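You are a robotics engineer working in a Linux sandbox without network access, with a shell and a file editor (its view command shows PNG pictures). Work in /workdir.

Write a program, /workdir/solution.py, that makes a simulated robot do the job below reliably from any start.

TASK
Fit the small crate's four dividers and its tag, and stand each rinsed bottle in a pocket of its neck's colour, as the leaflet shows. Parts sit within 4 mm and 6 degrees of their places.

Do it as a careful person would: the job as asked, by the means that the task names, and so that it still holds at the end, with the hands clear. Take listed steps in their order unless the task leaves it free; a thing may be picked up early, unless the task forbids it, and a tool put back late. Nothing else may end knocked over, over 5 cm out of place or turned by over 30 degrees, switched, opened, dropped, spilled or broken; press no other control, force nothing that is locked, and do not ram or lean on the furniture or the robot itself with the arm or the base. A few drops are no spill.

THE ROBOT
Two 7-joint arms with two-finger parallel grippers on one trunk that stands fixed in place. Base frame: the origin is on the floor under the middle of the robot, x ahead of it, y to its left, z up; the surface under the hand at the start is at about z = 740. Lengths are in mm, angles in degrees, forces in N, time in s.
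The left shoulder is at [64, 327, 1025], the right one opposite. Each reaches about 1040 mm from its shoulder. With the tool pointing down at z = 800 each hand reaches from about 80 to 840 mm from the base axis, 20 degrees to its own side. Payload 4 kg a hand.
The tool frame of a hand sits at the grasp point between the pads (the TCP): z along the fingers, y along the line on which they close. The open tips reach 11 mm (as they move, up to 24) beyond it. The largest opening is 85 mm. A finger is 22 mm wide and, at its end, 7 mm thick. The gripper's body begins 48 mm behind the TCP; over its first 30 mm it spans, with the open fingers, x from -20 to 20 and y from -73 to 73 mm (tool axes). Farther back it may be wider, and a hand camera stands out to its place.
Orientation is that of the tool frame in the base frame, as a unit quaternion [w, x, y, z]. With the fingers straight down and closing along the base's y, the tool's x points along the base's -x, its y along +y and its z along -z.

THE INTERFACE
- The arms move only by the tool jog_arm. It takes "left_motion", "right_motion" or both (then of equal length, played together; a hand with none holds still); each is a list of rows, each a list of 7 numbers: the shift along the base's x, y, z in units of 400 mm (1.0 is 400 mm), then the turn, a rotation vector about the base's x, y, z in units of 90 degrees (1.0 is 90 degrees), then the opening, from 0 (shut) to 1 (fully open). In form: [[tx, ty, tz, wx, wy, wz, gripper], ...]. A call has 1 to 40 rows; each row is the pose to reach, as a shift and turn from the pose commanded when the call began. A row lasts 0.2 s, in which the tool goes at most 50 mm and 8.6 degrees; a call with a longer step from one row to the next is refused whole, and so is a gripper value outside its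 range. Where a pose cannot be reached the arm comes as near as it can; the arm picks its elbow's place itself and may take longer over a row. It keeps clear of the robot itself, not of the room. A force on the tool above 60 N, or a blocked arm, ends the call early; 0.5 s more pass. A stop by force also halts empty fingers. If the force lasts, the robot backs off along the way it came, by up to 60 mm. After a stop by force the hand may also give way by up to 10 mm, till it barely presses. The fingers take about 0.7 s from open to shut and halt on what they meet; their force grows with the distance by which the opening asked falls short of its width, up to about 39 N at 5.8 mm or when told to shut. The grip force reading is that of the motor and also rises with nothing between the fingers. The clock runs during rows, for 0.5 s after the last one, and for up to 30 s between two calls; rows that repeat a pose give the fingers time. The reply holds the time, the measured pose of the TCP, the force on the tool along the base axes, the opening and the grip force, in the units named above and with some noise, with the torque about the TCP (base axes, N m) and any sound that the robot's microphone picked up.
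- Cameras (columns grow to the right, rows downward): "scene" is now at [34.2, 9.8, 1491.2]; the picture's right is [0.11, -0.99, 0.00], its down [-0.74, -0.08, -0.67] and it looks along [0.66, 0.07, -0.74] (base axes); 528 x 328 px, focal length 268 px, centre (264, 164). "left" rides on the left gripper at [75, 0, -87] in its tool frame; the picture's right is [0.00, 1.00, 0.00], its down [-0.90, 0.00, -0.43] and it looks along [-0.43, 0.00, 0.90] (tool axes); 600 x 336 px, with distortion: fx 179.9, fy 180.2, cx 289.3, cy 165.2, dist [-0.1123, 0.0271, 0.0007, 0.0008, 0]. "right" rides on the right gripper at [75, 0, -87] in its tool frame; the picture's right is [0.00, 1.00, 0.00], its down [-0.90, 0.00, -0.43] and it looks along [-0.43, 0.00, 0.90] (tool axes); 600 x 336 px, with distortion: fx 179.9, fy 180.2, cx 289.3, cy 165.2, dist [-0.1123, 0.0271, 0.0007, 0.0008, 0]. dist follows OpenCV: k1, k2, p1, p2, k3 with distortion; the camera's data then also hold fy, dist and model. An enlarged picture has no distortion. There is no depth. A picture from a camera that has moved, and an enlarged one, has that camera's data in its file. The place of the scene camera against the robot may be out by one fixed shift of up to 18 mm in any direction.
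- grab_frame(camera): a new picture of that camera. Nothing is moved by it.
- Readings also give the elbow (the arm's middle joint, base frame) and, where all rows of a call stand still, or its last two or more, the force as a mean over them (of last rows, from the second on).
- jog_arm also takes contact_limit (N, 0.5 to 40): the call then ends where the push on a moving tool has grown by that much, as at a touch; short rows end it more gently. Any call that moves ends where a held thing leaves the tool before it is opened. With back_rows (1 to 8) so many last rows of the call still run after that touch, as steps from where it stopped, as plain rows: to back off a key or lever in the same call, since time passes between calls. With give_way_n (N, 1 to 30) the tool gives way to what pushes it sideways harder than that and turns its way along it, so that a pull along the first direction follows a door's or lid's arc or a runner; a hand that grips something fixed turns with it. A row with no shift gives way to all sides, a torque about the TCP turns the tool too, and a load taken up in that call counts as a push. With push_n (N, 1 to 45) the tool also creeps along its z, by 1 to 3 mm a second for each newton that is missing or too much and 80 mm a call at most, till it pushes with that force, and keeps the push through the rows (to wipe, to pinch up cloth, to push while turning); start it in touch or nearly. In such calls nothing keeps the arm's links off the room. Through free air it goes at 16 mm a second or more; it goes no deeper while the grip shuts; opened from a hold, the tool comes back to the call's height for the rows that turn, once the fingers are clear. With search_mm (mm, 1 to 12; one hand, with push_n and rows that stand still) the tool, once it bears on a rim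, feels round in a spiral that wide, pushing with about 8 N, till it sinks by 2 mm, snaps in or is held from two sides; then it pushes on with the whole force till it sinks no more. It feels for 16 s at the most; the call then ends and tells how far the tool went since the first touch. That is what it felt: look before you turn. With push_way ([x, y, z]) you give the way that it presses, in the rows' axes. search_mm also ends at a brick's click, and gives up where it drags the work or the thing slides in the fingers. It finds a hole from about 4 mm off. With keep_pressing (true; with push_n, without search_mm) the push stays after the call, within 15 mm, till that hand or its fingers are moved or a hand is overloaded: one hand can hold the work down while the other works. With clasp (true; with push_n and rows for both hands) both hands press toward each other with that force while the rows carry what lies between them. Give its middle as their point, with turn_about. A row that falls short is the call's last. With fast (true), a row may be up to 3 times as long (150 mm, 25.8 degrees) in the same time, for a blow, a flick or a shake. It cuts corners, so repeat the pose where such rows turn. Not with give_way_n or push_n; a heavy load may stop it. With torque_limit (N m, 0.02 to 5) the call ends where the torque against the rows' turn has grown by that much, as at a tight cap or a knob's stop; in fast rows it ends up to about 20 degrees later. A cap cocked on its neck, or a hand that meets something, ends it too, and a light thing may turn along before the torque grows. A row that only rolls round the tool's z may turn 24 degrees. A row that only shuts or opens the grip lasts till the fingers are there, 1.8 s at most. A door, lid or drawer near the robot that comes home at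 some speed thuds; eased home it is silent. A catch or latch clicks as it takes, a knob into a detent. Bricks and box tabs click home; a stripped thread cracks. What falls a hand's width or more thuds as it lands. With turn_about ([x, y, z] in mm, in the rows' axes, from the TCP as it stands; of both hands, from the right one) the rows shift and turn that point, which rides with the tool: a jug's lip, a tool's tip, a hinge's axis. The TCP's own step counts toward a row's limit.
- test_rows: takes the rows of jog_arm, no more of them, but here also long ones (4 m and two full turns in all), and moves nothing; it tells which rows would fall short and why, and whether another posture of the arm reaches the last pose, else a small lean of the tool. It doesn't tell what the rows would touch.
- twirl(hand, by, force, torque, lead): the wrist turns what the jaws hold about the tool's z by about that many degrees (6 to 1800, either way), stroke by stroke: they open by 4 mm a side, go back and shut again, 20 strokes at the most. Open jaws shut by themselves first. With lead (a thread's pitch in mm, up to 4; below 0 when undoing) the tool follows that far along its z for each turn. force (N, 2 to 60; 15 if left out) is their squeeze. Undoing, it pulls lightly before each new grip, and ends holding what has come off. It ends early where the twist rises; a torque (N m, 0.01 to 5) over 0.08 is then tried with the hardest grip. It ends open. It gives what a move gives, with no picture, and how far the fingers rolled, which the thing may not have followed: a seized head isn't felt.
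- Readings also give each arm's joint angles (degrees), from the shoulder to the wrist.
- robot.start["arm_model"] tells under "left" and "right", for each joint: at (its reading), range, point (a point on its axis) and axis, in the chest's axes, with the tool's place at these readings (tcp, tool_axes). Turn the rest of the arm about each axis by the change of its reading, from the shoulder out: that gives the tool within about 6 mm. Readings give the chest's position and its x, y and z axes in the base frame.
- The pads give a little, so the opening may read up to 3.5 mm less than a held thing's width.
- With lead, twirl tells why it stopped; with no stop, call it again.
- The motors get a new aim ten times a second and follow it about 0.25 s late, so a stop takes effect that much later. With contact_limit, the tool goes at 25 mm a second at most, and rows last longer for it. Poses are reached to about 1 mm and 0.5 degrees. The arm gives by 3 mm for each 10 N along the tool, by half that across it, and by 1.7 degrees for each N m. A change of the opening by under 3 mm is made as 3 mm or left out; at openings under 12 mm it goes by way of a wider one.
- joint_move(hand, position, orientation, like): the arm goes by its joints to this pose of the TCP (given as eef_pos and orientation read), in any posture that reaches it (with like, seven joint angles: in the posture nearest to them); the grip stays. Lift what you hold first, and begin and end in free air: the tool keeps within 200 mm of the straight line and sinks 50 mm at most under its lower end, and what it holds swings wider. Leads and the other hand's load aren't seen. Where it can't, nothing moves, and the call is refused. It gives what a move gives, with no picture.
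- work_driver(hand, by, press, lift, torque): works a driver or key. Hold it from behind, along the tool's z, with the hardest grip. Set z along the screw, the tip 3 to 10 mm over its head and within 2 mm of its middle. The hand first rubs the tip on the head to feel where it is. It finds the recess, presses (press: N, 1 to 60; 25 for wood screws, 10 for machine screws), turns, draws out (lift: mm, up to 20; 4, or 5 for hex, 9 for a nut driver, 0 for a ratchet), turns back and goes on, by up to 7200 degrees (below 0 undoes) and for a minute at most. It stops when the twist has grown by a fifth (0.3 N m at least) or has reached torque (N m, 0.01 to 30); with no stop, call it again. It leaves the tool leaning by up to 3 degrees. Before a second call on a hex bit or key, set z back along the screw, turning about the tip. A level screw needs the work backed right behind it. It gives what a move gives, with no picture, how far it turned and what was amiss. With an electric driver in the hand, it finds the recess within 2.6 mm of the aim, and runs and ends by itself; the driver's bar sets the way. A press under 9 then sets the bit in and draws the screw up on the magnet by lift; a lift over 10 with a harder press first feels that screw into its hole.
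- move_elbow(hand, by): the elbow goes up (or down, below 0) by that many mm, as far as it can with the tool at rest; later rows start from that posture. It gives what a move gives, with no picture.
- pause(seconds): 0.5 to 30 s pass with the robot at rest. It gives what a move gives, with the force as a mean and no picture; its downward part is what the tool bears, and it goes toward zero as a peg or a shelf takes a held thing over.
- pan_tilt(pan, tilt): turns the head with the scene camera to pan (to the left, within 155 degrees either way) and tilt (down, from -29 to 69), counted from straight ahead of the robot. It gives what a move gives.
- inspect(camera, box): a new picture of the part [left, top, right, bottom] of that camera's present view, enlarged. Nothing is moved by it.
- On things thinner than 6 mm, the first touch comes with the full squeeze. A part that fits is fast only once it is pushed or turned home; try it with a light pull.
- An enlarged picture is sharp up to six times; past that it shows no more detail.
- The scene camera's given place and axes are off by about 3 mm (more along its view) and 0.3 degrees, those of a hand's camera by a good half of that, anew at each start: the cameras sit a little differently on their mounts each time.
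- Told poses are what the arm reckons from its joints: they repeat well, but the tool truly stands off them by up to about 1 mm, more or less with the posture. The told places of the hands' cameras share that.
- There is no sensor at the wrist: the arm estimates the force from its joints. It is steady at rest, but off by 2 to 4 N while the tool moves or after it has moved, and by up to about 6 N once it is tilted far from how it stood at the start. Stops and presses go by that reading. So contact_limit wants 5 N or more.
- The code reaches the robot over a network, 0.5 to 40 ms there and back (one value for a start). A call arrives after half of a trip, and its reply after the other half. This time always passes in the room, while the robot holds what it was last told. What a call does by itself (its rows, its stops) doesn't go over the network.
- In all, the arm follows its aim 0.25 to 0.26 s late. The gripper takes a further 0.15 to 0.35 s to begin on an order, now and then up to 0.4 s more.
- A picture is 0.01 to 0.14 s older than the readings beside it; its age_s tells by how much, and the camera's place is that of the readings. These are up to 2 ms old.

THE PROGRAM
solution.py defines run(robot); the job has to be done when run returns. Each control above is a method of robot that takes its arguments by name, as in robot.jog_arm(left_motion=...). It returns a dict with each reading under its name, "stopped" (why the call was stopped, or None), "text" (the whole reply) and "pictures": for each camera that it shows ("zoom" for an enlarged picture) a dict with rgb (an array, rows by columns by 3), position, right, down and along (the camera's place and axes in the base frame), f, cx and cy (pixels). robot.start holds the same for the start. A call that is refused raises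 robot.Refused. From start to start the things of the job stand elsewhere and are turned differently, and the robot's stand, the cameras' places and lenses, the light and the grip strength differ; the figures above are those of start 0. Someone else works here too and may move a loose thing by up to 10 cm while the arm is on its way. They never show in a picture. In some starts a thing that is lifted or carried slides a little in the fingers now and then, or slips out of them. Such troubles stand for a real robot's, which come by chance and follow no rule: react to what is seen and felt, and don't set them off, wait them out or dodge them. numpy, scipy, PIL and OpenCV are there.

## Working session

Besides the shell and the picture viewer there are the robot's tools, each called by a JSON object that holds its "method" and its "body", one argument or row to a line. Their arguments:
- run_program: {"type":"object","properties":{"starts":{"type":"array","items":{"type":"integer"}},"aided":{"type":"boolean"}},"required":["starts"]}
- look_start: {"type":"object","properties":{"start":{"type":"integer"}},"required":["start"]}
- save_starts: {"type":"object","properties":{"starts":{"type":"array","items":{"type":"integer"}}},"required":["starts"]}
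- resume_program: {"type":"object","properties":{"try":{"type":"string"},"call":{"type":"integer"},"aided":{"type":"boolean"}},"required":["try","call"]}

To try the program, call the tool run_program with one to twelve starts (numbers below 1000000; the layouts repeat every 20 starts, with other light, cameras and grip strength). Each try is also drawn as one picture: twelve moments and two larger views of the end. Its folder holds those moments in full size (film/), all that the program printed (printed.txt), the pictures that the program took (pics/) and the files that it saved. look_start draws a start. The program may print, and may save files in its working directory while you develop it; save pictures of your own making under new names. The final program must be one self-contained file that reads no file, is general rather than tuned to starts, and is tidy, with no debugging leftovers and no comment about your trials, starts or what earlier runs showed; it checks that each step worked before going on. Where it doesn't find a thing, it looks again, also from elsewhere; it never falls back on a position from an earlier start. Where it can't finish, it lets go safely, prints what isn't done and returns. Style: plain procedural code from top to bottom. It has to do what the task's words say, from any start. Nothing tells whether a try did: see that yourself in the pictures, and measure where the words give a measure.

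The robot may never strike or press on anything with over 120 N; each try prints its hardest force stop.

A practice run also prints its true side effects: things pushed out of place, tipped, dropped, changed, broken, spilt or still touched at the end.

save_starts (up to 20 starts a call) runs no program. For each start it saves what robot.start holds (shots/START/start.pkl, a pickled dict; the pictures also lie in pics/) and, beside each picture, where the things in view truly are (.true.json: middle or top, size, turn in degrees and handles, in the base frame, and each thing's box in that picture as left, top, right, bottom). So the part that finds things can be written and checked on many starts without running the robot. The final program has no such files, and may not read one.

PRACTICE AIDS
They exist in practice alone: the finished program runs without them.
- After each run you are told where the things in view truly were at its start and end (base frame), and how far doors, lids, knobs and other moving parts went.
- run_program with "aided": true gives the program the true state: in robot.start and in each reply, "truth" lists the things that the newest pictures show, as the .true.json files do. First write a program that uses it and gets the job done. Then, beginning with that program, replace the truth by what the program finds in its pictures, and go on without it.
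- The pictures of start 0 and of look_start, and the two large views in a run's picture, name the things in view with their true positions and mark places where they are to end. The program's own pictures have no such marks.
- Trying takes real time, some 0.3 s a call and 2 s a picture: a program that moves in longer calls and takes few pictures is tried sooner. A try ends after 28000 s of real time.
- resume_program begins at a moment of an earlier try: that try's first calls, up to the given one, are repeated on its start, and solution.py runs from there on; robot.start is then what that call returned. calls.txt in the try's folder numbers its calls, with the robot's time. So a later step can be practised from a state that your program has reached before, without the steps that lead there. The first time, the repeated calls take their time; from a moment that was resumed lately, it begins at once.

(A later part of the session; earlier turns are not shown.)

```bash
cd /workdir; ls; cat build.sh; wc -l src/*.py
```

```text
__pycache__
build.sh
dv.py
ed.py
fake.py
fk.sh
kin0.py
lay.py
lg.py
lib0.py
mkdrop.sh
mont.py
pics
pics.py
rs.sh
runs
shots
solution.py
src
src_bak5
src_bak6
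st.py
st1.py
start0
t1.py
t2.py
t3.py
t4.py
t_b.py
t_bc.py
t_cal.py
t_end.py
t_hs.py
t_l.py
t_p.py
t_pan.py
t_pc.py
t_prof.py
t_sc.py
t_v.py
t_x.py
tr.py
v
#!/bin/sh
# build.sh [dev file] -> solution.py
cd /workdir; cat src/a_base.py src/b_plan.py src/c_see.py $(ls src/d_*.py 2>/dev/null) src/e_steps.py $1 > solution.py; python3 -m py_compile solution.py
  235 src/a_base.py
  262 src/b_plan.py
  111 src/c_see.py
  123 src/d_1core.py
   50 src/d_2things.py
   72 src/d_3bottles.py
   81 src/d_4parts.py
  191 src/d_5looks.py
  146 src/dev.py
   34 src/drop.py
  640 src/e_steps.py
   26 src/probe1.py
   24 src/probe2.py
   46 src/truth.py
 2041 total
```

```bash
cd /workdir; cat src/e_steps.py
```

```text
# ---------------------------------------------------------------------------- taking and putting

def holding(hand):
    load = S["load"][hand]
    return load is not None and abs(opening(hand) - load["width"]) < max(1.5, 0.12 * load["width"])


def take(hand, what, grip, width):
    """Creep the last bit to a grip pose, shut the fingers and check what is between them."""
    back = pose(hand)[0] - grip[0]
    move(hand, (grip[0] + back * 36.0 / max(36.0, np.linalg.norm(back)), grip[1]), step=30.0)
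    if feel(hand, grip) and np.linalg.norm(pose(hand)[0] - grip[0]) > 4.0:
        raise Setback(f"something is in the way of {what}")
    wide = S["grip"][hand]
    set_grip(hand, 0.0)
    S["load"][hand] = {"what": what, "width": width, "wide": wide, "trail": [pose(hand)]}
    if not holding(hand):
        raise Setback(f"{what} is not between the fingers")


def carry(hand, *poses, step=35.0):
    load = S["load"][hand]
    for goal in poses:
        move(hand, goal, step=step)
        load["trail"].append(goal)
        if not holding(hand):
            raise Setback(f"{load['what']} left the fingers")


def release(hand, away):
    """Open the fingers and draw them straight away."""
    set_grip(hand, S["load"][hand]["wide"])
    S["load"][hand] = None
    move(hand, shifted(hand, away), step=30.0)


def lower_in(hand, entry, depth, slack, nudges):
    """Lower the load from the entry pose by depth, or to a touch within slack of that.

    Where it lands on a rim instead, it is lifted and tried again a little to the side.
    """
    for nudge in nudges:
        p, R = entry[0] + nudge, entry[1]
        move(hand, (p, R), step=20.0)
        touched = feel(hand, (p - UP * depth, R), first=26.0, last=14.0)
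        if not holding(hand):
            raise Setback(f"{S['load'][hand]['what']} left the fingers")
        if not touched or pose(hand)[0][2] < p[2] - depth + slack:
            return
        move(hand, (p, R), step=20.0)
    raise Setback(f"{S['load'][hand]['what']} does not go in")


def tips_below(R):
    """How far the lowest corner of the shut fingers is below the TCP."""
    return 11.0 * abs(R[2, 0]) - TIP * R[2, 2]


def press_home(hand, what, top, R):
    """Press on a part's top edge with shut fingers and tell by the touch that it is down."""
    goal = top + tips_below(R) * UP - at_height(TIP * R[:, 2], 0.0)
    set_grip(hand, 0.0)
    move(hand, (at_height(goal, pose(hand)[0][2]), R))
    feel(hand, (goal - UP * 22.0, R), limit=10.0, last=30.0)
    proud = pose(hand)[0][2] - goal[2]
    move(hand, shifted(hand, UP * 30.0))
    if not -7.0 < proud < 3.5:
        raise Setback(f"{what} is not seated")


# ---------------------------------------------------------------------------- truing the cameras

def calibrate(hand):
    """Look at the crate with the hand rolled three ways to learn how its camera sits, and true the scene camera by it."""
    before, middle = W["crate"], at_height(W["crate"], RIM)
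    toward = heading(middle - S["arm"][hand]["shoulder"])
    options = list(itertools.product((0, 14, 27, 40), (175.0, 215.0, 260.0), (0, -30, 30), (0, -40, 40)))
    routes = []
    for tilt, back, swivel, first in options:
        R = pointing(toward + swivel, tilt)
        routes.append([(middle - back * R[:, 2], R @ yawed(first + roll)) for roll in (-80.0, 0.0, 80.0)])
    costs = [tilt / 2.0 + (back - 175.0) / 5.0 + (abs(swivel) + abs(first)) / 20.0 for tilt, back, swivel, first in options]
    looks = []
    for goal in routes[begin_route(hand, "a view of the crate", routes, costs, FULL_OPENING)]:
        move(hand, goal)
        looks.append(crate_pictures(hand))
    go_home(hand)
    view = crate_pictures("scene")[1]
    if find_crate(view, [before]) is None:
        raise Setback("the crate has been moved")
    true_hand_camera(hand, looks)
    W["stale"] = true_scene_camera(view, before, W["crate"]) > 4.0


# ---------------------------------------------------------------------------- bringing the crate into reach

def reach_left_over(crates):
    """For rows of crate places: how much of the arms' reach is left at the hardest job."""
    middle, along = crates[:, 0] + 1j * crates[:, 1], np.exp(1j * np.radians(crates[:, 2]))

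    def left_over(hand, spot, height, lean, tilts):
        shoulder, tilts = S["arm"][hand]["shoulder"], np.radians(tilts)[:, None]
        wrist = spot + lean * WRIST_BACK * np.sin(tilts)
        rise_of_wrist = height + WRIST_BACK * np.cos(tilts) - shoulder[2]
        span = np.hypot(abs(wrist - complex(*shoulder[:2])), rise_of_wrist)
        return np.minimum(WRIST_REACH - span, W["left_bound"] - 75.0 - wrist.imag).max(0)

    left = [left_over("left", middle + offset * along, PLATE_CARRY, along * lean, PLATE_TILTS)
            for offset, lean in ((0.0, 1.0), (-PITCH, 1j), (PITCH, 1j))]
    for corner in (1.5 + 0.5j, 1.5 - 0.5j, -1.5 + 0.5j, -1.5 - 0.5j):
        spot = middle + corner * PITCH * along
        inward = complex(*S["arm"]["left"]["shoulder"][:2]) - spot
        left.append(left_over("left", spot, BOTTLE_CARRY, inward / abs(inward), [BOTTLE_TILTS[-1] - 5.0]))
    left.append(np.maximum(*[left_over(hand, middle + HOLDER_X * along, TAG_CARRY, along, TAG_TILTS)
                             for hand in HANDS]))
    return np.min(left, axis=0)


def room_for_crate(crates):
    """For rows of crate places: how far its outline keeps from the table's ends and each other thing."""
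    edge = np.linspace(-1.0, 1.0, 9)
    outline = np.concatenate([edge * CRATE_HALF[0] + side * 1j * CRATE_HALF[1] for side in (1, -1)]
                             + [side * CRATE_HALF[0] + 1j * edge[1:-1] * CRATE_HALF[1] for side in (1, -1)])
    flat = (crates[:, :1] + 1j * crates[:, 1:2]) + outline * np.exp(1j * np.radians(crates[:, 2:]))
    points = np.stack([flat.real, flat.imag, np.full(flat.shape, TABLE + 20.0)], -1)
    gaps = ([wall_distance(points) - 30.0] + [bottle_distance(points, bottle) for bottle in W["bottles"]]
            + [box_distance(points, *box) for name, box in W["boxes"].items() if name != "crate"])
    return np.stack(gaps, 1).min(2)


def better_crate_places():
    """Places to which the crate can be slid and where the jobs are in reach, with their costs."""
    crate = W["crate"]
    changes = np.array(list(itertools.product(range(-200, 21, 10), range(-160, 161, 20), range(-105, 106, 15))))
    left = reach_left_over(crate + changes)
    useful = left > reach_left_over(crate[None])[0] + 10.0
    changes, left = changes[useful], left[useful]
    if len(changes) == 0:
        return [], []
    way = np.min([room_for_crate(crate + f * changes) for f in np.linspace(0.125, 1.0, 8)], axis=0)
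    costs = (np.hypot(changes[:, 0], changes[:, 1]) / 20.0 + abs(changes[:, 2]) / 10.0
             + 2.0 * np.maximum(0.0, 25.0 - left) + np.maximum(0.0, 30.0 - way).max(1))
    fit = np.flatnonzero((way >= np.minimum(12.0, room_for_crate(crate[None]) - 1.0)).all(1))
    fit = fit[np.argsort(costs[fit])[:6]]
    return crate + changes[fit], costs[fit]


def wall_grip(crate, spot, yaw, lift=0.0):
    return placed(crate, [*spot, RIM - 4.0 + lift]), pointing(crate[2] + yaw)


def bring_crate_into_reach():
    """Where some job in the crate would be out of reach, take it by a wall and slide it nearer."""
    if any("side" in bottle for bottle in W["bottles"]) or reach_left_over(W["crate"][None])[0] >= 0.0:
        return
    crate = W["crate"]
    spots = [((x * PITCH, y * WALL_MIDDLE), yaw) for x in (-1.5, -0.5, 0.5, 1.5) for y in (1, -1) for yaw in (0, 180)]
    options, routes, costs = [], [], []
    for (goal, cost), (spot, yaw) in itertools.product(zip(*better_crate_places()), spots):
        options.append((goal, spot, yaw))
        routes.append([wall_grip(crate, spot, yaw, 140.0)]
                      + [wall_grip(crate + f * (goal - crate), spot, yaw) for f in np.linspace(0.0, 1.0, 5)]
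                      + [wall_grip(goal, spot, yaw, 60.0)])
        costs.append(cost + abs(spot[0]) / 10.0)
    if not routes:
        return
    goal, spot, yaw = options[begin_route("left", "the crate's wall", routes, costs, 36.0)]
    see_crate("left")
    crate = W["crate"]
    move("left", wall_grip(crate, spot, yaw, 50.0))
    take("left", "the crate's wall", wall_grip(crate, spot, yaw), WALL_THICK)
    S["load"]["left"]["trail"] = []
    move("left", wall_grip(crate, spot, yaw, 6.0))
    goal[2] = crate[2] + wrapped(goal[2] - crate[2])
    count = math.ceil(max(np.hypot(*(goal - crate)[:2]) / 10.0, abs(goal[2] - crate[2]) / 3.5))
    slide = [wall_grip(crate + k / count * (goal - crate), spot, yaw, 6.0) for k in range(1, count + 1)]
    stopped = send("left", slide + [wall_grip(goal, spot, yaw, lift) for lift in (6.0, 3.0, 0.0)], contact_limit=20.0)
    release("left", UP * 140.0)
    if stopped:
        raise Setback("the crate met something while it was slid")
    set_crate(goal)
    see_crate("left")


# ---------------------------------------------------------------------------- the dividers

def groove(length, offset):
    """Where a divider belongs: x, y and yaw."""
    return place_in(W["crate"], offset, 0.0, 0.0 if length == LONG else 90.0)


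def along_line(place, z, yaw, tilt):
    """The tool over a plate's middle and in its plane, turned the way that is nearer to yaw."""
    return at_height(place, z), pointing(place[2] + 180.0 * round((yaw - place[2]) / 180.0), tilt)


def plate_look(place, length, yaw):
    p, R = along_line(place, RACK_FLOOR + DIVIDER_HEIGHT + 155.0, yaw, 0.0)
    return p - (0.0 if length == LONG else 45.0) * R[:, 0], R


def plate_route(plate, target, yaws, tilt, height):
    """Look, over the rack, grip, lifted, carried, over the groove, lowered."""
    lowest = FLOOR + PLATE_GRIP if plate["length"] == LONG else FLOOR + DIVIDER_HEIGHT + TIP + 6.0
    return ([plate_look(plate["place"], plate["length"], yaws[0])]
            + [along_line(plate["place"], z, yaws[0], tilt)
               for z in (RACK_FLOOR + PLATE_GRIP + 60.0, RACK_FLOOR + PLATE_GRIP, height)]
            + [along_line(target, z, yaws[1], tilt) for z in (height, PLATE_CARRY, lowest)])


def plate_cost(routes, length):
    """What speaks against routes for the divider that hangs from the hand."""
    P, R = sampled([route[3:6] for route in routes])
    along = np.cross(R[..., 1], UP)
    points = np.stack([P + t * along - UP * drop for t in np.linspace(-length / 2, length / 2, 11)
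                       for drop in (0.0, 50.0, PLATE_GRIP)], -2)
    return penalty(clearance(points, 3.0, None).min(1), 6.0, 30.0)


def seek_divider(what, slot):
    """Look from straight above for a divider that does not show in its slot: it may lean, and hide the rack on that side."""
    length, x, y = slot
    foot = place_in(W["boxes"]["rack"][0], x, y)
    begin_route("left", "the rack", [[plate_look(foot, length, foot[2] + turn)] for turn in (0.0, 180.0)], [0, 0], PLATE_OPENING)
    view = picture("left")
    side = min((1, -1), key=lambda side: shows(view, "brown", placed(foot, [(t, 8.0 * side, RACK_TOP) for t in top_run(length)])).sum())
    plate = find_plate(view, slot, side * np.arange(0.0, 65.0, 15.0))
    if plate is None:
        raise Setback(f"{what} is not in the rack")
    W["stale"] = True
    return plate


def sweep_upright(what, plate, p, R):
    """Set the open fingers over a leaning divider's top edge and bring it back over its slot.

    They stay above the crate's rim and the other dividers while the edge is close to one.
    """
    lean = slot_lean(plate["slot"], plate["place"])
    edge = at_height(plate["place"], plate["top"])
    gaps = [box_distance(edge, one["place"], (one["length"] / 2, 0.0), RIM) for one in W["plates"] if one is not plate]
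    tips = RIM if min(gaps + [box_distance(edge, *W["boxes"]["crate"])]) < 25.0 else plate["top"] - 10.0
    out, foot, z = unit(lean), p - lean, tips + tips_below(R) - 1.0
    start = max(np.linalg.norm(lean) - 6.0, 0.0)
    move("left", (at_height(foot + start * out, z + 30.0), R))
    for aside, height in ((start, z), (min(start, 7.0), z), (min(start, 7.0), p[2])):
        goal = at_height(foot + aside * out, height)
        if feel("left", (goal, R), limit=10.0, last=80.0) and np.linalg.norm(pose("left")[0] - goal) > 4.0:
            raise Setback(f"{what} does not come upright")
    plate["place"] = plate["place"] - lean


def let_divider_in(what, length, offset):
    """Take a divider from the rack and lower it into its grooves; the hand stays over it."""
    target = groove(length, offset)
    plates = [plate for plate in W["plates"] if plate["length"] == length]
    missing = {slot for slot in RACK_SLOTS if slot[0] == length} - W["emptied"] - {plate["slot"] for plate in plates}
    options = [(plate, (plate["place"][2] + first, target[2] + second), tilt, height)
               for plate in ([seek_divider(what, min(missing))] if missing else plates)
               for first in (0.0, 180.0) for second in (0.0, 180.0)
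               for tilt in PLATE_TILTS for height in (PLATE_CARRY, PLATE_CARRY + 112.0)
               if abs(wrapped(plate["place"][2] + first - target[2] - second)) < 150.0]
    routes = [plate_route(option[0], target, *option[1:]) for option in options]
    costs = plate_cost(routes, length) + [abs(tilt) / 2.0 + (height - PLATE_CARRY) / 8.0 for _, _, tilt, height in options]
    plate, yaws, tilt, height = options[begin_route("left", what, routes, costs, PLATE_OPENING)]

    see_plate("left", plate)
    route = plate_route(plate, target, yaws, tilt, height)
    move("left", route[1])
    if plate["leans"]:
        sweep_upright(what, plate, *route[2])
        route = plate_route(plate, target, yaws, tilt, height)
    take("left", what, route[2], THICK - 0.3)
    carry("left", *route[3:6])

    see_crate("left")
    target = groove(length, offset)
    entry = along_line(target, PLATE_CARRY, yaws[1], tilt)
    nudges = np.array(NUDGES) @ yawed(target[2]).T
    lower_in("left", entry, entry[0][2] - route[6][0][2] + (3.0 if length == LONG else 0.0), 22.0, nudges)
    W["let_in"].add((length, offset))
    W["emptied"].add(plate["slot"])
    W["plates"] = [one for one in W["plates"] if one is not plate]
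    set_rack(W["boxes"]["rack"][0])
    release("left", UP * (FLOOR + DIVIDER_HEIGHT + TIP + 25.0 - pose("left")[0][2]))


def fit_divider(length, offset):
    what = "the long divider" if length == LONG else "a short divider"
    if (length, offset) in W["let_in"]:
        routes = [[along_line(groove(length, offset), z, groove(length, offset)[2] + turn, tilt) for z in (PLATE_CARRY, RIM)]
                  for tilt in PLATE_TILTS for turn in (0.0, 180.0)]
        begin_route("left", what, routes, np.arange(len(routes)), 0.0)
        see_crate("left")
    else:
        bring_crate_into_reach()
        let_divider_in(what, length, offset)
    press_home("left", what, at_height(groove(length, offset), FLOOR + DIVIDER_HEIGHT), pose("left")[1])
    move("left", (at_height(pose("left")[0], PLATE_CARRY), pose("left")[1]))
< truncated lines 300-334 >
...run[-1], 1.0)
    return ([(at_height(corner, BOTTLE_CARRY), pointing(yaw, tilt)) for corner, yaw in zip(corners, turned)]
            + [(target + UP * COLLAR_GRIP, pointing(turned[-1], tilt))])


def outward(point):
    return heading(point - S["arm"]["left"]["shoulder"])


def collar_look(foot, R):
    """A pose over an upright bottle from which the hand's camera sees the collar from the side."""
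    ahead = np.cross(R[:, 1], -UP)
    offset = R @ CAMERA @ ahead
    shift = max(0.0, 65.0 - offset) if offset > 40.0 else -70.0 - offset
    return foot + (COLLAR_GRIP + 70.0) * UP + shift * ahead, R


def grip_collar(bottle, R):
    grip = bottle["foot"] + COLLAR_GRIP * bottle["axis"]
    move("left", (grip + 70.0 * UP, R))
    take("left", f"the {bottle['colour']} bottle", (grip, R), 2 * COLLAR_RADIUS)


def take_by_collar(bottle, target, yaws, strictness):
    """Take an upright bottle so that it can go on to the target; return the yaws and tilt for that."""
    what = f"the {bottle['colour']} bottle"
    corners = level_path(bottle["foot"], target, bottle)
    options, routes, costs = [], [], []
    for first, second, tilt in itertools.product(yaws, SWIVELS, BOTTLE_TILTS):
        p, R = bottle["foot"] + COLLAR_GRIP * bottle["axis"], pointing(first, tilt)
        options.append(((first, outward(target) + second), tilt))
        way = delivery(corners, target, *options[-1])
        routes.append([collar_look(bottle["foot"], R), (p + 70.0 * UP, R), (p, R), *way,
                       (way[-1][0] + 70.0 * UP, way[-1][1]), collar_look(target, way[-1][1])])
        costs.append(tilt / 3.0 + abs(second) / 20.0 + strictness * abs(first - yaws[0]))
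    chosen = options[begin_route("left", what, routes, costs, COLLAR_OPENING, bottle)]
    see_bottle("left", bottle)
    grip_collar(bottle, pointing(chosen[0][0], chosen[1]))
    S["load"]["left"].update(bottle=bottle, tilt=chosen[1])
    return chosen


def bottle_cost(routes, bottle):
    """What speaks against routes for the bottle that the hand holds by its body."""
    P, R = sampled([route[2:] for route in routes])
    axes = np.array([route[1][1].T @ bottle["axis"] for route in routes])
    heights = np.array([20.0, 60.0, 100.0, 140.0, 180.0, 215.0]) - BODY_GRIP
    points = P[..., None, :] + heights[:, None] * np.einsum("nkij,nj->nki", R, axes)[..., None, :]
    gap = np.minimum(clearance(points, BOTTLE_RADIUS, bottle), low_clearance(points, BOTTLE_RADIUS))
    return penalty(gap.min(1), 8.0, 25.0)


def upending_route(bottle, side, spot, yaw):
    """Look, grip, lifted and held out upright, for a lying bottle."""
    p, across = bottle["foot"] + BODY_GRIP * bottle["axis"], np.cross(UP, bottle["axis"])
    off_middle = np.dot(p - at_height(W["boxes"]["tub"][0], p[2]), across)
    lean = 0.12 * np.sign(off_middle) if 80.0 < abs(off_middle) < 170.0 else 0.0     # away from the tub's wall
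    R = frame(lean * across - UP, side * bottle["axis"])
    return [(p - 150.0 * R[:, 2] + 20.0 * R[:, 0], R), (p - BODY_SHORT * R[:, 2], R), (at_height(p, HAND_OVER), R),
            (at_height(spot, HAND_OVER), frame(yawed(yaw)[:, 0], side * UP))]


def hold_out_upright(bottle):
    """The right hand takes a lying bottle and holds it out upright; return the yaw of its fingers."""
    what = f"the lying {bottle['colour']} bottle"
    options = list(itertools.product((1, -1), itertools.product((380, 450, 520), (-40, -110, -180, -250)), (70, 90, 110)))
    routes = [upending_route(bottle, *option) for option in options]
    spans = [wrist_span("left", at_height(spot, BOTTLE_CARRY), pointing(yaw - 90.0, 12.0)) for _, spot, yaw in options]
    costs = (bottle_cost(routes, bottle) + penalty(WRIST_REACH + 20.0 - np.array(spans), 0.0, 70.0)
             + [8.0 * (side < 0) for side, _, _ in options])
    routes = [route + [(route[-1][0] - 100.0 * route[-1][1][:, 2], route[-1][1])] for route in routes]
    side, spot, yaw = options[begin_route("right", what, routes, costs, BODY_OPENING, bottle)]

    see_bottle("right", bottle)
    route = upending_route(bottle, side, spot, yaw)
    move("right", (route[1][0] - 70.0 * route[1][1][:, 2], route[1][1]))
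    take("right", what, route[1], 2 * BOTTLE_RADIUS)
    carry("right", *route[2:])
    p, R = pose("right")
    bottle["axis"] = side * R[:, 0]
    bottle["foot"] = p + BODY_SHORT * R[:, 2] - BODY_GRIP * bottle["axis"]
    return yaw


def set_bottle_down(bottle, target, R, nudges):
    """Lower the bottle that the left hand holds over the target until it stands, and let go."""
    lower_in("left", (at_height(target, BOTTLE_CARRY), R), BOTTLE_CARRY - target[2] - COLLAR_GRIP + 6.0, 34.0, nudges)
    bottle.update(foot=at_height(pose("left")[0], target[2]), axis=UP)
    release("left", UP * 70.0)


def centre_in_pocket(bottle, side, R):
    """Look where a bottle stands in its pocket, and lift it to the middle while it is off."""
    for _ in range(6):
        move("left", collar_look(bottle["foot"], R))
        see_crate("left")
        see_bottle("left", bottle)
        miss = at_height(pocket(W["crate"], bottle["colour"], side) - bottle["foot"], 0.0)
        if np.linalg.norm(miss) > 16.0:
            raise Setback(f"the {bottle['colour']} bottle does not stand in its pocket")
        if np.linalg.norm(miss) < CENTRED:
            bottle["side"] = side
            return
        grip_collar(bottle, R)
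        grip = pose("left")[0]
        move("left", (grip + 6.0 * UP, R), (grip + 6.0 * UP + miss, R))
        feel("left", (grip + miss - 3.0 * UP, R), last=9.0)
        bottle["foot"] = bottle["foot"] + miss
        release("left", UP * 70.0)
    raise Setback(f"the {bottle['colour']} bottle does not stay in the middle of its pocket")


def free_spot(bottle):
    """A clear place on which to stand a bottle: between things, so that the table is sure to be there."""
    spots = np.mgrid[200:900:15, -100:600:15, int(TABLE):int(TABLE) + 1].reshape(3, -1).T.astype(float)
    spots = spots[Delaunay(W["ground"]).find_simplex(spots[:, :2]) >= 0]
    room = [wall_distance(spots) - 30.0] + [box_distance(spots, *box) - 20.0 for box in W["boxes"].values()]
    room += [bottle_distance(spots + 25.0 * UP, one) for one in W["bottles"] if one is not bottle]
    out = np.linalg.norm((spots - S["arm"]["left"]["shoulder"])[:, :2], axis=1)
    worth = np.minimum(np.min(room, axis=0), 110.0) - 0.5 * np.maximum(0.0, abs(out - 480.0) - 130.0)
    if worth.max() < BOTTLE_RADIUS + 10.0:
        raise Setback("there is no room on the table for a bottle")
    return spots[worth.argmax()]


def stand_on_table(bottle, target, yaws, tilt):
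    carry("left", *delivery(level_path(pose("left")[0], target, bottle), target, yaws, tilt)[:-1])
    set_bottle_down(bottle, target, pose("left")[1], np.zeros((1, 3)))


def make_room():
    """Stand the bottle that is nearest to where a hand found no way somewhere else."""
    crowded, W["crowded"] = W["crowded"], []
    loose = [bottle for bottle in W["bottles"] if is_upright(bottle) and "side" not in bottle]
    gaps = [np.linalg.norm(crowded - bottle["foot"][:2], axis=1).min() for bottle in loose]
    near = [k for k in np.argsort(gaps) if 25.0 < gaps[k] < 220.0]
    if near:
        bottle = loose[near[0]]
        target = free_spot(bottle)
        stand_on_table(bottle, target, *take_by_collar(bottle, target, outward(bottle["foot"]) + SWIVELS, 0.05))


def crate_bottle(colour, rank):
    """Stand a bottle in the far (rank 0) or the near (rank 1) pocket of its colour."""
    bring_crate_into_reach()
    sides = sorted((1, -1), key=lambda side: -np.linalg.norm(pocket(W["crate"], colour, side) - S["arm"]["left"]["shoulder"]))
    mine = [bottle for bottle in W["bottles"] if bottle["colour"] == colour]
    free = [side for side in sides if all(bottle.get("side") != side for bottle in mine)]
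    if len(free) < 2 - rank:
        return
    waiting = [bottle for bottle in mine if "side" not in bottle]
    if not waiting:
        raise Setback(f"no {colour} bottle is to be seen")
    side, target = free[0], pocket(W["crate"], colour, free[0])
    bottle = min(waiting, key=lambda bottle: (not is_upright(bottle), np.linalg.norm(bottle["foot"] - target)))

    if is_upright(bottle):
        yaws, tilt = take_by_collar(bottle, target, outward(bottle["foot"]) + SWIVELS, 0.05)
    else:
        rise("left")
        if np.linalg.norm(pose("left")[0][:2] - S["arm"]["right"]["shoulder"][:2]) < 650.0:
            go_home("left")
        yaws = hold_out_upright(bottle) - 90.0 + np.array([0, -12, 12])
        yaws, tilt = take_by_collar(bottle, target, yaws, 1.5)
        S["load"]["right"]["wide"] = FULL_OPENING
        release("right", -100.0 * pose("right")[1][:, 2])
    carry("left", *delivery(level_path(pose("left")[0], target, bottle), target, yaws, tilt)[:-1])

    see_crate("left")
    target = pocket(W["crate"], colour, side)
    set_bottle_down(bottle, target, pointing(yaws[1], tilt), 2.5 * np.array(NUDGES) @ yawed(W["crate"][2]).T)
    centre_in_pocket(bottle, side, pointing(yaws[1], tilt))
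    go_home("right")


# ---------------------------------------------------------------------------- the tag

def edge_grip(place, z, toward, tilt):
    """The tool at the tag's edges, its fingers leaning toward that heading; under 0 the camera is behind."""
    yaw = place[2] + 90.0 + 180.0 * round((toward - place[2] - 90.0) / 180.0)
    return at_height(place, z) - 3.0 * yawed(yaw)[:, 0], pointing(yaw + 180.0 * (tilt < 0), tilt)


def holder():
    return place_in(W["crate"], HOLDER_X, 0.0, 90.0)


def tag_route(toward, tilt):
    """Look, over the rack, grip, lifted, beside the crate, off the holder, lowered."""
    p, R = edge_grip(W["tag"], RACK_FLOOR + TAG_GRIP, toward, tilt)
    look = pointing(heading(np.cross(R[:, 1], -UP)), min(tilt, -10.0))
    over, out = edge_grip(holder(), TAG_CARRY, W["crate"][2] + 180.0, tilt), yawed(W["crate"][2])[:, 0]
    return [(p - 90.0 * look[:, 2], look), (p - 60.0 * R[:, 2], R), (p, R), (at_height(p, CLUTTER_TOP + 50.0), R),
            (at_height(over[0], CLUTTER_TOP + 50.0) + 30.0 * out, over[1]), (over[0] + 12.0 * out, over[1]),
            (at_height(over[0], HOLDER_FLOOR + TAG_GRIP + 5.0), over[1])]


def let_tag_in():
    """Take the tag from the rack by its edges and lower it into its holder; return the hand, which stays over it."""
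    if W["tag"] is None:
        raise Setback("the tag is not in the rack")
    options = [(W["tag"][2] + turn, sign * tilt) for turn in (90.0, -90.0) for sign in (-1, 1) for tilt in TAG_TILTS
               if abs(wrapped(W["tag"][2] + turn - W["crate"][2] - 180.0)) < 150.0]
    routes = [tag_route(*option) for option in options]
    routes = [route[:3] + [within_reach_of_either(goal) for goal in route[3:5]] + route[5:] for route in routes]
    costs = [abs(tilt) / 4.0 for _, tilt in options]
    hand = min(HANDS, key=lambda hand: choose(hand, routes, costs, TAG_OPENING)[2])
    toward, tilt = options[begin_route(hand, "the tag", routes, costs, TAG_OPENING)]

    see_tag(hand)
    route = tag_route(toward, tilt)
    move(hand, route[1])
    take(hand, "the tag", route[2], TAG_WIDTH)
    carry(hand, *[within_reach(hand, *goal) for goal in route[3:5]], route[5])

    see_crate(hand)
    entry = edge_grip(holder(), HOLDER_TOP + TAG_GRIP + 7.0, W["crate"][2] + 180.0, tilt)
    move(hand, (entry[0] + 8.0 * yawed(W["crate"][2])[:, 0], entry[1]), step=20.0)
    nudges = np.array(NUDGES) @ yawed(holder()[2]).T
    lower_in(hand, entry, entry[0][2] - route[6][0][2], 10.0, 0.7 * nudges)
    W["let_in"].add("tag")
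    release(hand, UP * 40.0)
    return hand


def fit_tag():
    for hand in HANDS:
        go_home(hand)
    if "tag" in W["let_in"] and W["tag"] is None:
        routes = [[edge_grip(holder(), z, W["crate"][2] + 180.0, sign * tilt) for z in (TAG_CARRY, RIM + 50.0)]
                  for tilt in TAG_TILTS for sign in (-1, 1)]
        hand = min(HANDS, key=lambda hand: choose(hand, routes, np.arange(len(routes)), 0.0)[2])
        begin_route(hand, "the tag", routes, np.arange(len(routes)), 0.0)
        see_crate(hand)
    else:
        hand = let_tag_in()
    press_home(hand, "the tag", at_height(holder(), HOLDER_FLOOR + TAG_HEIGHT), pose(hand)[1])


def within_reach_of_either(goal):
    return min((within_reach(hand, *goal) for hand in HANDS), key=lambda near: np.linalg.norm(near[0] - goal[0]))


# ---------------------------------------------------------------------------- the job

def put_back(hand):
    """Return what the hand holds to where it came from, or stand a bottle on the table."""
    load = S["load"][hand]
    if "bottle" in load:
        target = free_spot(load["bottle"])
        yaws = heading(np.cross(pose(hand)[1][:, 1], -UP)), outward(target)
        move(hand, (at_height(pose(hand)[0], BOTTLE_CARRY), pose(hand)[1]))
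        stand_on_table(load["bottle"], target, yaws, load["tilt"])
    elif load["trail"]:
        move(hand, *load["trail"][:0:-1], step=30.0)
        feel(hand, load["trail"][0])


def let_go(hand):
    if S["load"][hand] is not None:
        release(hand, UP * 60.0)


def clear_hands():
    """Leave both hands empty and out of the way, whatever went before."""
    for hand in HANDS:
        steps = [put_back] if holding(hand) and not (hand == "left" and holding("right")) else []
        for step in steps + [let_go, go_home]:
            try:
                step(hand)
            except (Setback, S["robot"].Refused) as trouble:
                print(f"While clearing the {hand} hand: {trouble}")


def attempt(what, step, *arguments):
    """Do a step; after a setback, clear the hands, look at everything anew and try again."""
    for tries in range(5):
        try:
            if W["stale"]:
                survey(thorough=tries >= 2)
            if len(W["crowded"]):
                make_room()
            step(*arguments)
            return True
        except (Setback, S["robot"].Refused) as trouble:
            print(f"Setback with {what}: {trouble}")
            clear_hands()
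            W["stale"] = True
    return False


def run(robot):
    S.update(robot=robot, now=robot.start, load=dict.fromkeys(HANDS), grip=dict.fromkeys(HANDS, FULL_OPENING),
             arm={hand: read_arm_model(robot.start, hand) for hand in HANDS}, aim={})
    for hand in HANDS:
        note_aim(hand)
    begin_seeing()
    clear_hands()
    for hand in ("right", "left"):
        attempt(f"the {hand} camera", calibrate, hand)
    steps = [("the long divider", fit_divider, LONG, 0.0)]
    steps += [(f"short divider {k + 1}", fit_divider, SHORT, (k - 1) * PITCH) for k in range(3)]
    steps += [(f"{colour} bottle {rank + 1}", crate_bottle, colour, rank) for colour in COLOURS for rank in (0, 1)]
    steps += [("the tag", fit_tag)]
    undone = [step[0] for step in itertools.dropwhile(lambda step: attempt(*step), steps)]
    clear_hands()
    print("Not done: " + ", ".join(undone) if undone else "The dividers, the bottles and the tag are in the crate.")
```

```bash
cd /workdir; cat src/a_base.py; sed -n 298,336p src/e_steps.py
```

```text
"""Fit the crate's dividers, sort the bottles into it and put its tag in, in the leaflet's order.

Lengths are in mm and angles in degrees, in the robot's base frame. The crate's own frame has
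its origin in the middle of the pockets and x toward the purple end.
"""
import itertools
import math

import cv2
import numpy as np
from scipy.optimize import least_squares
from scipy.sparse.csgraph import dijkstra
from scipy.spatial import Delaunay
from scipy.spatial.transform import Rotation

# ---------------------------------------------------------------------------- the things

TABLE = 740.0
MIDDLE = np.array([580.0, 60.0, 0.0])      # of the part of the table that is searched
COLOURS = ("green", "orange", "pink", "purple")
PITCH = 69.0                       # from pocket to pocket
RIM = TABLE + 120.0
FLOOR = TABLE + 6.0                # inside the crate
CRATE_HALF = np.array([153.0, 82.0])
RIM_CORNERS = [(x, y, RIM) for x in (-150.0, 150.0) for y in (-90.0, 90.0)]
HOLDER_X, HOLDER_TOP, HOLDER_FLOOR = 145.5, TABLE + 102.0, TABLE + 75.0
LONG, SHORT, DIVIDER_HEIGHT, THICK = 274.0, 136.0, 110.0, 3.0
TAG_WIDTH, TAG_HEIGHT = 50.0, 75.0
CORNER = 4.0                       # the radius of a divider's corners
RACK_HALF, RACK_FLOOR, RACK_TOP = np.array([150.0, 44.5]), TABLE + 8.0, TABLE + 26.0
RACK_SLOTS = [(LONG, 0.0, 34.0), (SHORT, -80.0, 0.0), (SHORT, 80.0, 0.0), (SHORT, -80.0, -34.0)]
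TUB_HALF, TUB_RIM = np.array([185.0, 149.0]), TABLE + 70.0
BOTTLE_HEIGHT, BOTTLE_RADIUS, COLLAR_RADIUS = 228.0, 29.0, 18.0
COLLAR_MIDDLE, COLLAR_GRIP, BODY_GRIP = 205.0, 215.0, 100.0        # above the bottle's foot
WALL_MIDDLE, WALL_THICK = 75.5, 13.0       # of the crate's long walls, at the rim
CLUTTER_TOP = TABLE + 270.0        # nothing on the table is taller
PATCH_Y, PATCH_HALF = 75.15, (24.25, 5.15)  # of the coloured patches on the rim
HUES = {"red": (3, 11, 0.4, 2), "orange": (25, 11, 0.64, 2), "yellow": (47, 10, 0.42, 2), "green": (100, 30, 0.42, 2),
        "teal": (179, 14, 0.3, 2), "blue": (222, 16, 0.35, 2), "purple": (275, 31, 0.3, 2), "pink": (333, 22, 0.25, 0.68),
        "brown": (27, 10, 0.33, 0.7)}      # hue, its tolerance, least and most saturation

# ---------------------------------------------------------------------------- the robot

HANDS = ("left", "right")
UP = np.array([0.0, 0.0, 1.0])
FINGERS_DOWN = np.diag([1.0, -1.0, -1.0])  # the hand's camera is on the far side
HOME = np.array([0.0, -8.0, 0.0, 72.0, 0.0, 90.0, 0.0])
CAMERA = np.array([75.0, 0.0, -87.0])      # in the tool's frame
WRIST_BACK = 309.0                 # from the TCP to the wrist's middle
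WRIST_REACH = 715.0                # from the shoulder, with the elbow still a little bent
FULL_OPENING = 85.0
TIP = 24.0                         # from the TCP to the ends of the shut fingers
UNFIT = 1000.0                     # the cost from which a route is not taken

# ---------------------------------------------------------------------------- how things are handled

PLATE_GRIP, TAG_GRIP = DIVIDER_HEIGHT - 8.0, TAG_HEIGHT - 3.0      # the TCP above their lower edge
BODY_SHORT = 4.0                   # the TCP stays this far short of a lying bottle's axis
PLATE_OPENING, TAG_OPENING, COLLAR_OPENING, BODY_OPENING = 24.0, 62.0, 56.0, 68.0
PLATE_CARRY, BOTTLE_CARRY = RIM + PLATE_GRIP + 18.0, RIM + COLLAR_GRIP + 20.0    # heights of the TCP
TAG_CARRY, HAND_OVER = RIM + TAG_GRIP + 8.0, TABLE + 210.0
PLATE_TILTS, BOTTLE_TILTS, TAG_TILTS = (0, 12, -12, 25, -25), (0, 14, 27, 40), (10, 17, 25)
SWIVELS = np.array([0.0, -25.0, 25.0, -50.0, 50.0, -80.0, 80.0])
CENTRED = 2.0                      # a bottle this near to its pocket's middle is left there
NUDGES = [(0, 0, 0), (1.5, 0, 0), (-1.5, 0, 0), (0, 1.5, 0), (0, -1.5, 0), (3, 0, 0), (-3, 0, 0)]

S = {}    # the robot, its latest readings and its models
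W = {}    # what has been seen of the table


class Setback(Exception):
    """A step did not work; it may be tried again after a new look."""


# ---------------------------------------------------------------------------- geometry

def unit(v):
    return np.asarray(v, float) / np.linalg.norm(v, axis=-1, keepdims=True)


def turn_by(vector):
    """The rotation matrix of a rotation vector in degrees."""
    return Rotation.from_rotvec(vector, degrees=True).as_matrix()


def turn_between(a, b):
    """The rotation vector, in degrees, that takes the frames a to the frames b."""
    return Rotation.from_matrix(b @ np.swapaxes(a, -1, -2)).as_rotvec(degrees=True)


def yawed(angle):
    c, s = math.cos(math.radians(angle)), math.sin(math.radians(angle))
    return np.array([[c, -s, 0.0], [s, c, 0.0], [0.0, 0.0, 1.0]])


def heading(v):
    return math.degrees(math.atan2(v[1], v[0]))


def wrapped(angle):
    return (angle + 180.0) % 360.0 - 180.0


def frame(z, x):
    """The frame with this z axis whose x axis is nearest to x."""
    z = unit(z)
    x = unit(x - z * np.dot(x, z))
    return np.stack([x, np.cross(z, x), z], axis=1)


def pointing(yaw, tilt=0.0):
    """The tool with its camera toward yaw and its fingers leaning that way by tilt."""
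    return yawed(yaw) @ turn_by([0.0, -tilt, 0.0]) @ FINGERS_DOWN


def at_height(p, z):
    return np.array([p[0], p[1], z])


def placed(place, points):
    """Points of a thing's own frame in the base frame; place is its x, y and yaw."""
    return np.asarray(points, float) @ yawed(place[2]).T + [place[0], place[1], 0.0]


def place_in(place, x, y, turn=0.0):
    """A place that is given in a thing's own frame."""
    return np.array([*placed(place, [x, y, 0.0])[:2], place[2] + turn])


def box_distance(points, place, half, top):
    """How far the points are from a box that stands on the table; below 0 inside it."""
    local = (points - [place[0], place[1], 0.0]) @ yawed(place[2])
    d = np.stack([abs(local[..., 0]) - half[0], abs(local[..., 1]) - half[1], local[..., 2] - top], -1)
    return np.linalg.norm(np.maximum(d, 0.0), axis=-1) + np.minimum(d.max(-1), 0.0)


def segment_distance(points, a, b):
    along = np.clip(((points - a) * (b - a)).sum(-1) / (((b - a) ** 2).sum(-1) + 1e-9), 0.0, 1.0)
    return np.linalg.norm(points - a - along[..., None] * (b - a), axis=-1)


def pocket(crate, colour, side):
    """The middle of a pocket's floor."""
    return placed(crate, [(COLOURS.index(colour) - 1.5) * PITCH, side * PITCH / 2, FLOOR])


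# ---------------------------------------------------------------------------- readings and moves

def call(control, **arguments):
    reply = getattr(S["robot"], control)(**arguments)
    if "left_eef_pos" in reply:
        S["now"] = reply
    return reply


def pose(hand):
    """The TCP and the tool's frame, as last commanded."""
    return S["aim"][hand]


def note_aim(hand, goal=None):
    """Keep the pose that was asked for if the hand is there, else the one that it reads."""
    w, x, y, z = S["now"][hand + "_orientation"]
    p, R = np.array(S["now"][hand + "_eef_pos"], float), Rotation.from_quat([x, y, z, w]).as_matrix()
    there = goal and np.linalg.norm(p - goal[0]) < 1.3 and np.linalg.norm(turn_between(R, goal[1])) < 0.5
    S["aim"][hand] = goal if there else (p, R)


def joints(hand):
    return np.array(S["now"][hand + "_joint angles"], float)


def opening(hand):
    return S["now"][hand + "_opening"]


def other(hand):
    return "right" if hand == "left" else "left"


def send(hand, path, **options):
    """Run poses as rows of one call and return why it stopped, if it did."""
    p0, R0 = pose(hand)
    grip = S["grip"][hand] / FULL_OPENING
    rows = [[float(v) for v in (*(p - p0) / 400.0, *turn_between(R0, R) / 90.0, grip)] for p, R in path]
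    stopped = call("jog_arm", **{hand + "_motion": rows}, **options)["stopped"]
    note_aim(hand, None if stopped else path[-1])
    return stopped


def eased(a, b, step):
    """The poses of a straight move from a to b that starts and ends gently."""
    turn = turn_between(a[1], b[1])
    count = math.ceil(max(np.linalg.norm(b[0] - a[0]) / step, np.linalg.norm(turn) / (step / 5.6), 1e-6)) + 2
    speed = np.minimum(np.minimum(np.arange(1, count + 1), np.arange(count, 0, -1)), 3)
    return [(a[0] + f * (b[0] - a[0]), turn_by(f * turn) @ a[1]) for f in np.cumsum(speed) / speed.sum()]


def move(hand, *poses, step=45.0):
    """Go through the poses in straight lines, in free air."""
    for goal in poses:
        if np.allclose(pose(hand)[0], goal[0], atol=0.05) and np.allclose(pose(hand)[1], goal[1], atol=1e-3):
            continue
        path = eased(pose(hand), goal, step)
        for first in range(0, len(path), 22):
            stopped = send(hand, path[first:first + 22])
            if stopped:
                raise Setback(stopped)
        if np.linalg.norm(pose(hand)[0] - goal[0]) > 12.0:
            raise Setback(f"the {hand} hand fell short")


def feel(hand, goal, limit=7.0, first=0.0, last=0.0):
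    """Creep to a pose, most gently over the first and the last stretch; True if something was touched."""
    p, R = pose(hand)
    length, runs = max(np.linalg.norm(goal[0] - p), 0.1), [0.0]
    while runs[-1] < length:
        quick = min(20.0, length - last - runs[-1]) if runs[-1] >= first else 0.0
        runs.append(min(length, runs[-1] + max(2.5, quick)))
    turn = turn_between(R, goal[1])
    path = [(p + f * (goal[0] - p), turn_by(f * turn) @ R) for f in np.array(runs[1:]) / length]
    return any(send(hand, path[k:k + 40], contact_limit=limit) for k in range(0, len(path), 40))


def set_grip(hand, width):
    if abs(width - S["grip"][hand]) > 1.0:
        S["grip"][hand] = width
        send(hand, [pose(hand)] * 2)


def shifted(hand, by):
    p, R = pose(hand)
    return p + by, R


    press_home("left", what, at_height(groove(length, offset), FLOOR + DIVIDER_HEIGHT), pose("left")[1])
    move("left", (at_height(pose("left")[0], PLATE_CARRY), pose("left")[1]))
    view = see_crate("left")
    if not divider_shows(view, length, groove(length, offset)):
        raise Setback(f"{what} is not in its grooves")


# ---------------------------------------------------------------------------- the bottles

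def level_path(start, goal, spare):
    """The corners of a level path for a carried bottle, round those that stand."""
    shoulder = S["arm"]["left"]["shoulder"][:2]
    ends = np.array([start[:2], goal[:2]])
    grid = np.mgrid[220:900:40, -300:600:40].reshape(2, -1).T
    out = np.linalg.norm(grid - shoulder, axis=1)
    usable = ((out > 260.0) & (out < np.linalg.norm(ends - shoulder, axis=1).max())
              & (grid[:, 0] < ends[:, 0].max() + 30.0) & (grid[:, 1] < W["left_bound"] - 110.0))
    nodes = np.vstack([ends, grid[usable]])
    gap = np.full((len(nodes), len(nodes)), 999.0)
    for bottle in W["bottles"]:
        if bottle is not spare and is_upright(bottle):
            gap = np.minimum(gap, segment_distance(bottle["foot"][:2], nodes[:, None], nodes[None]))
    cost = (np.linalg.norm(nodes[:, None] - nodes[None], axis=-1) + 60.0
            + 10.0 * penalty(gap, 56.0, 68.0) + 4.0 * np.maximum(0.0, 90.0 - gap))
    total, before = dijkstra(cost, indices=1, return_predecessors=True)
    if total[0] > 10.0 * UNFIT:
        raise Setback("the bottles leave no way through")
    path = [0]
    while path[-1] != 1:
        path.append(before[path[-1]])
    return nodes[path]


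def delivery(corners, target, yaws, tilt):
    """The poses along a level path, turning evenly from one yaw to the other, and down to the target."""
    run = np.cumsum([0.0, *np.linalg.norm(np.diff(corners, axis=0), axis=1)])
    turned = yaws[0] + wrapped(yaws[1] - yaws[0]) * run / max(run[-1], 1.0)
    return ([(at_height(corner, BOTTLE_CARRY), pointing(yaw, tilt)) for corner, yaw in zip(corners, turned)]
            + [(target + UP * COLLAR_GRIP, pointing(turned[-1], tilt))])
```

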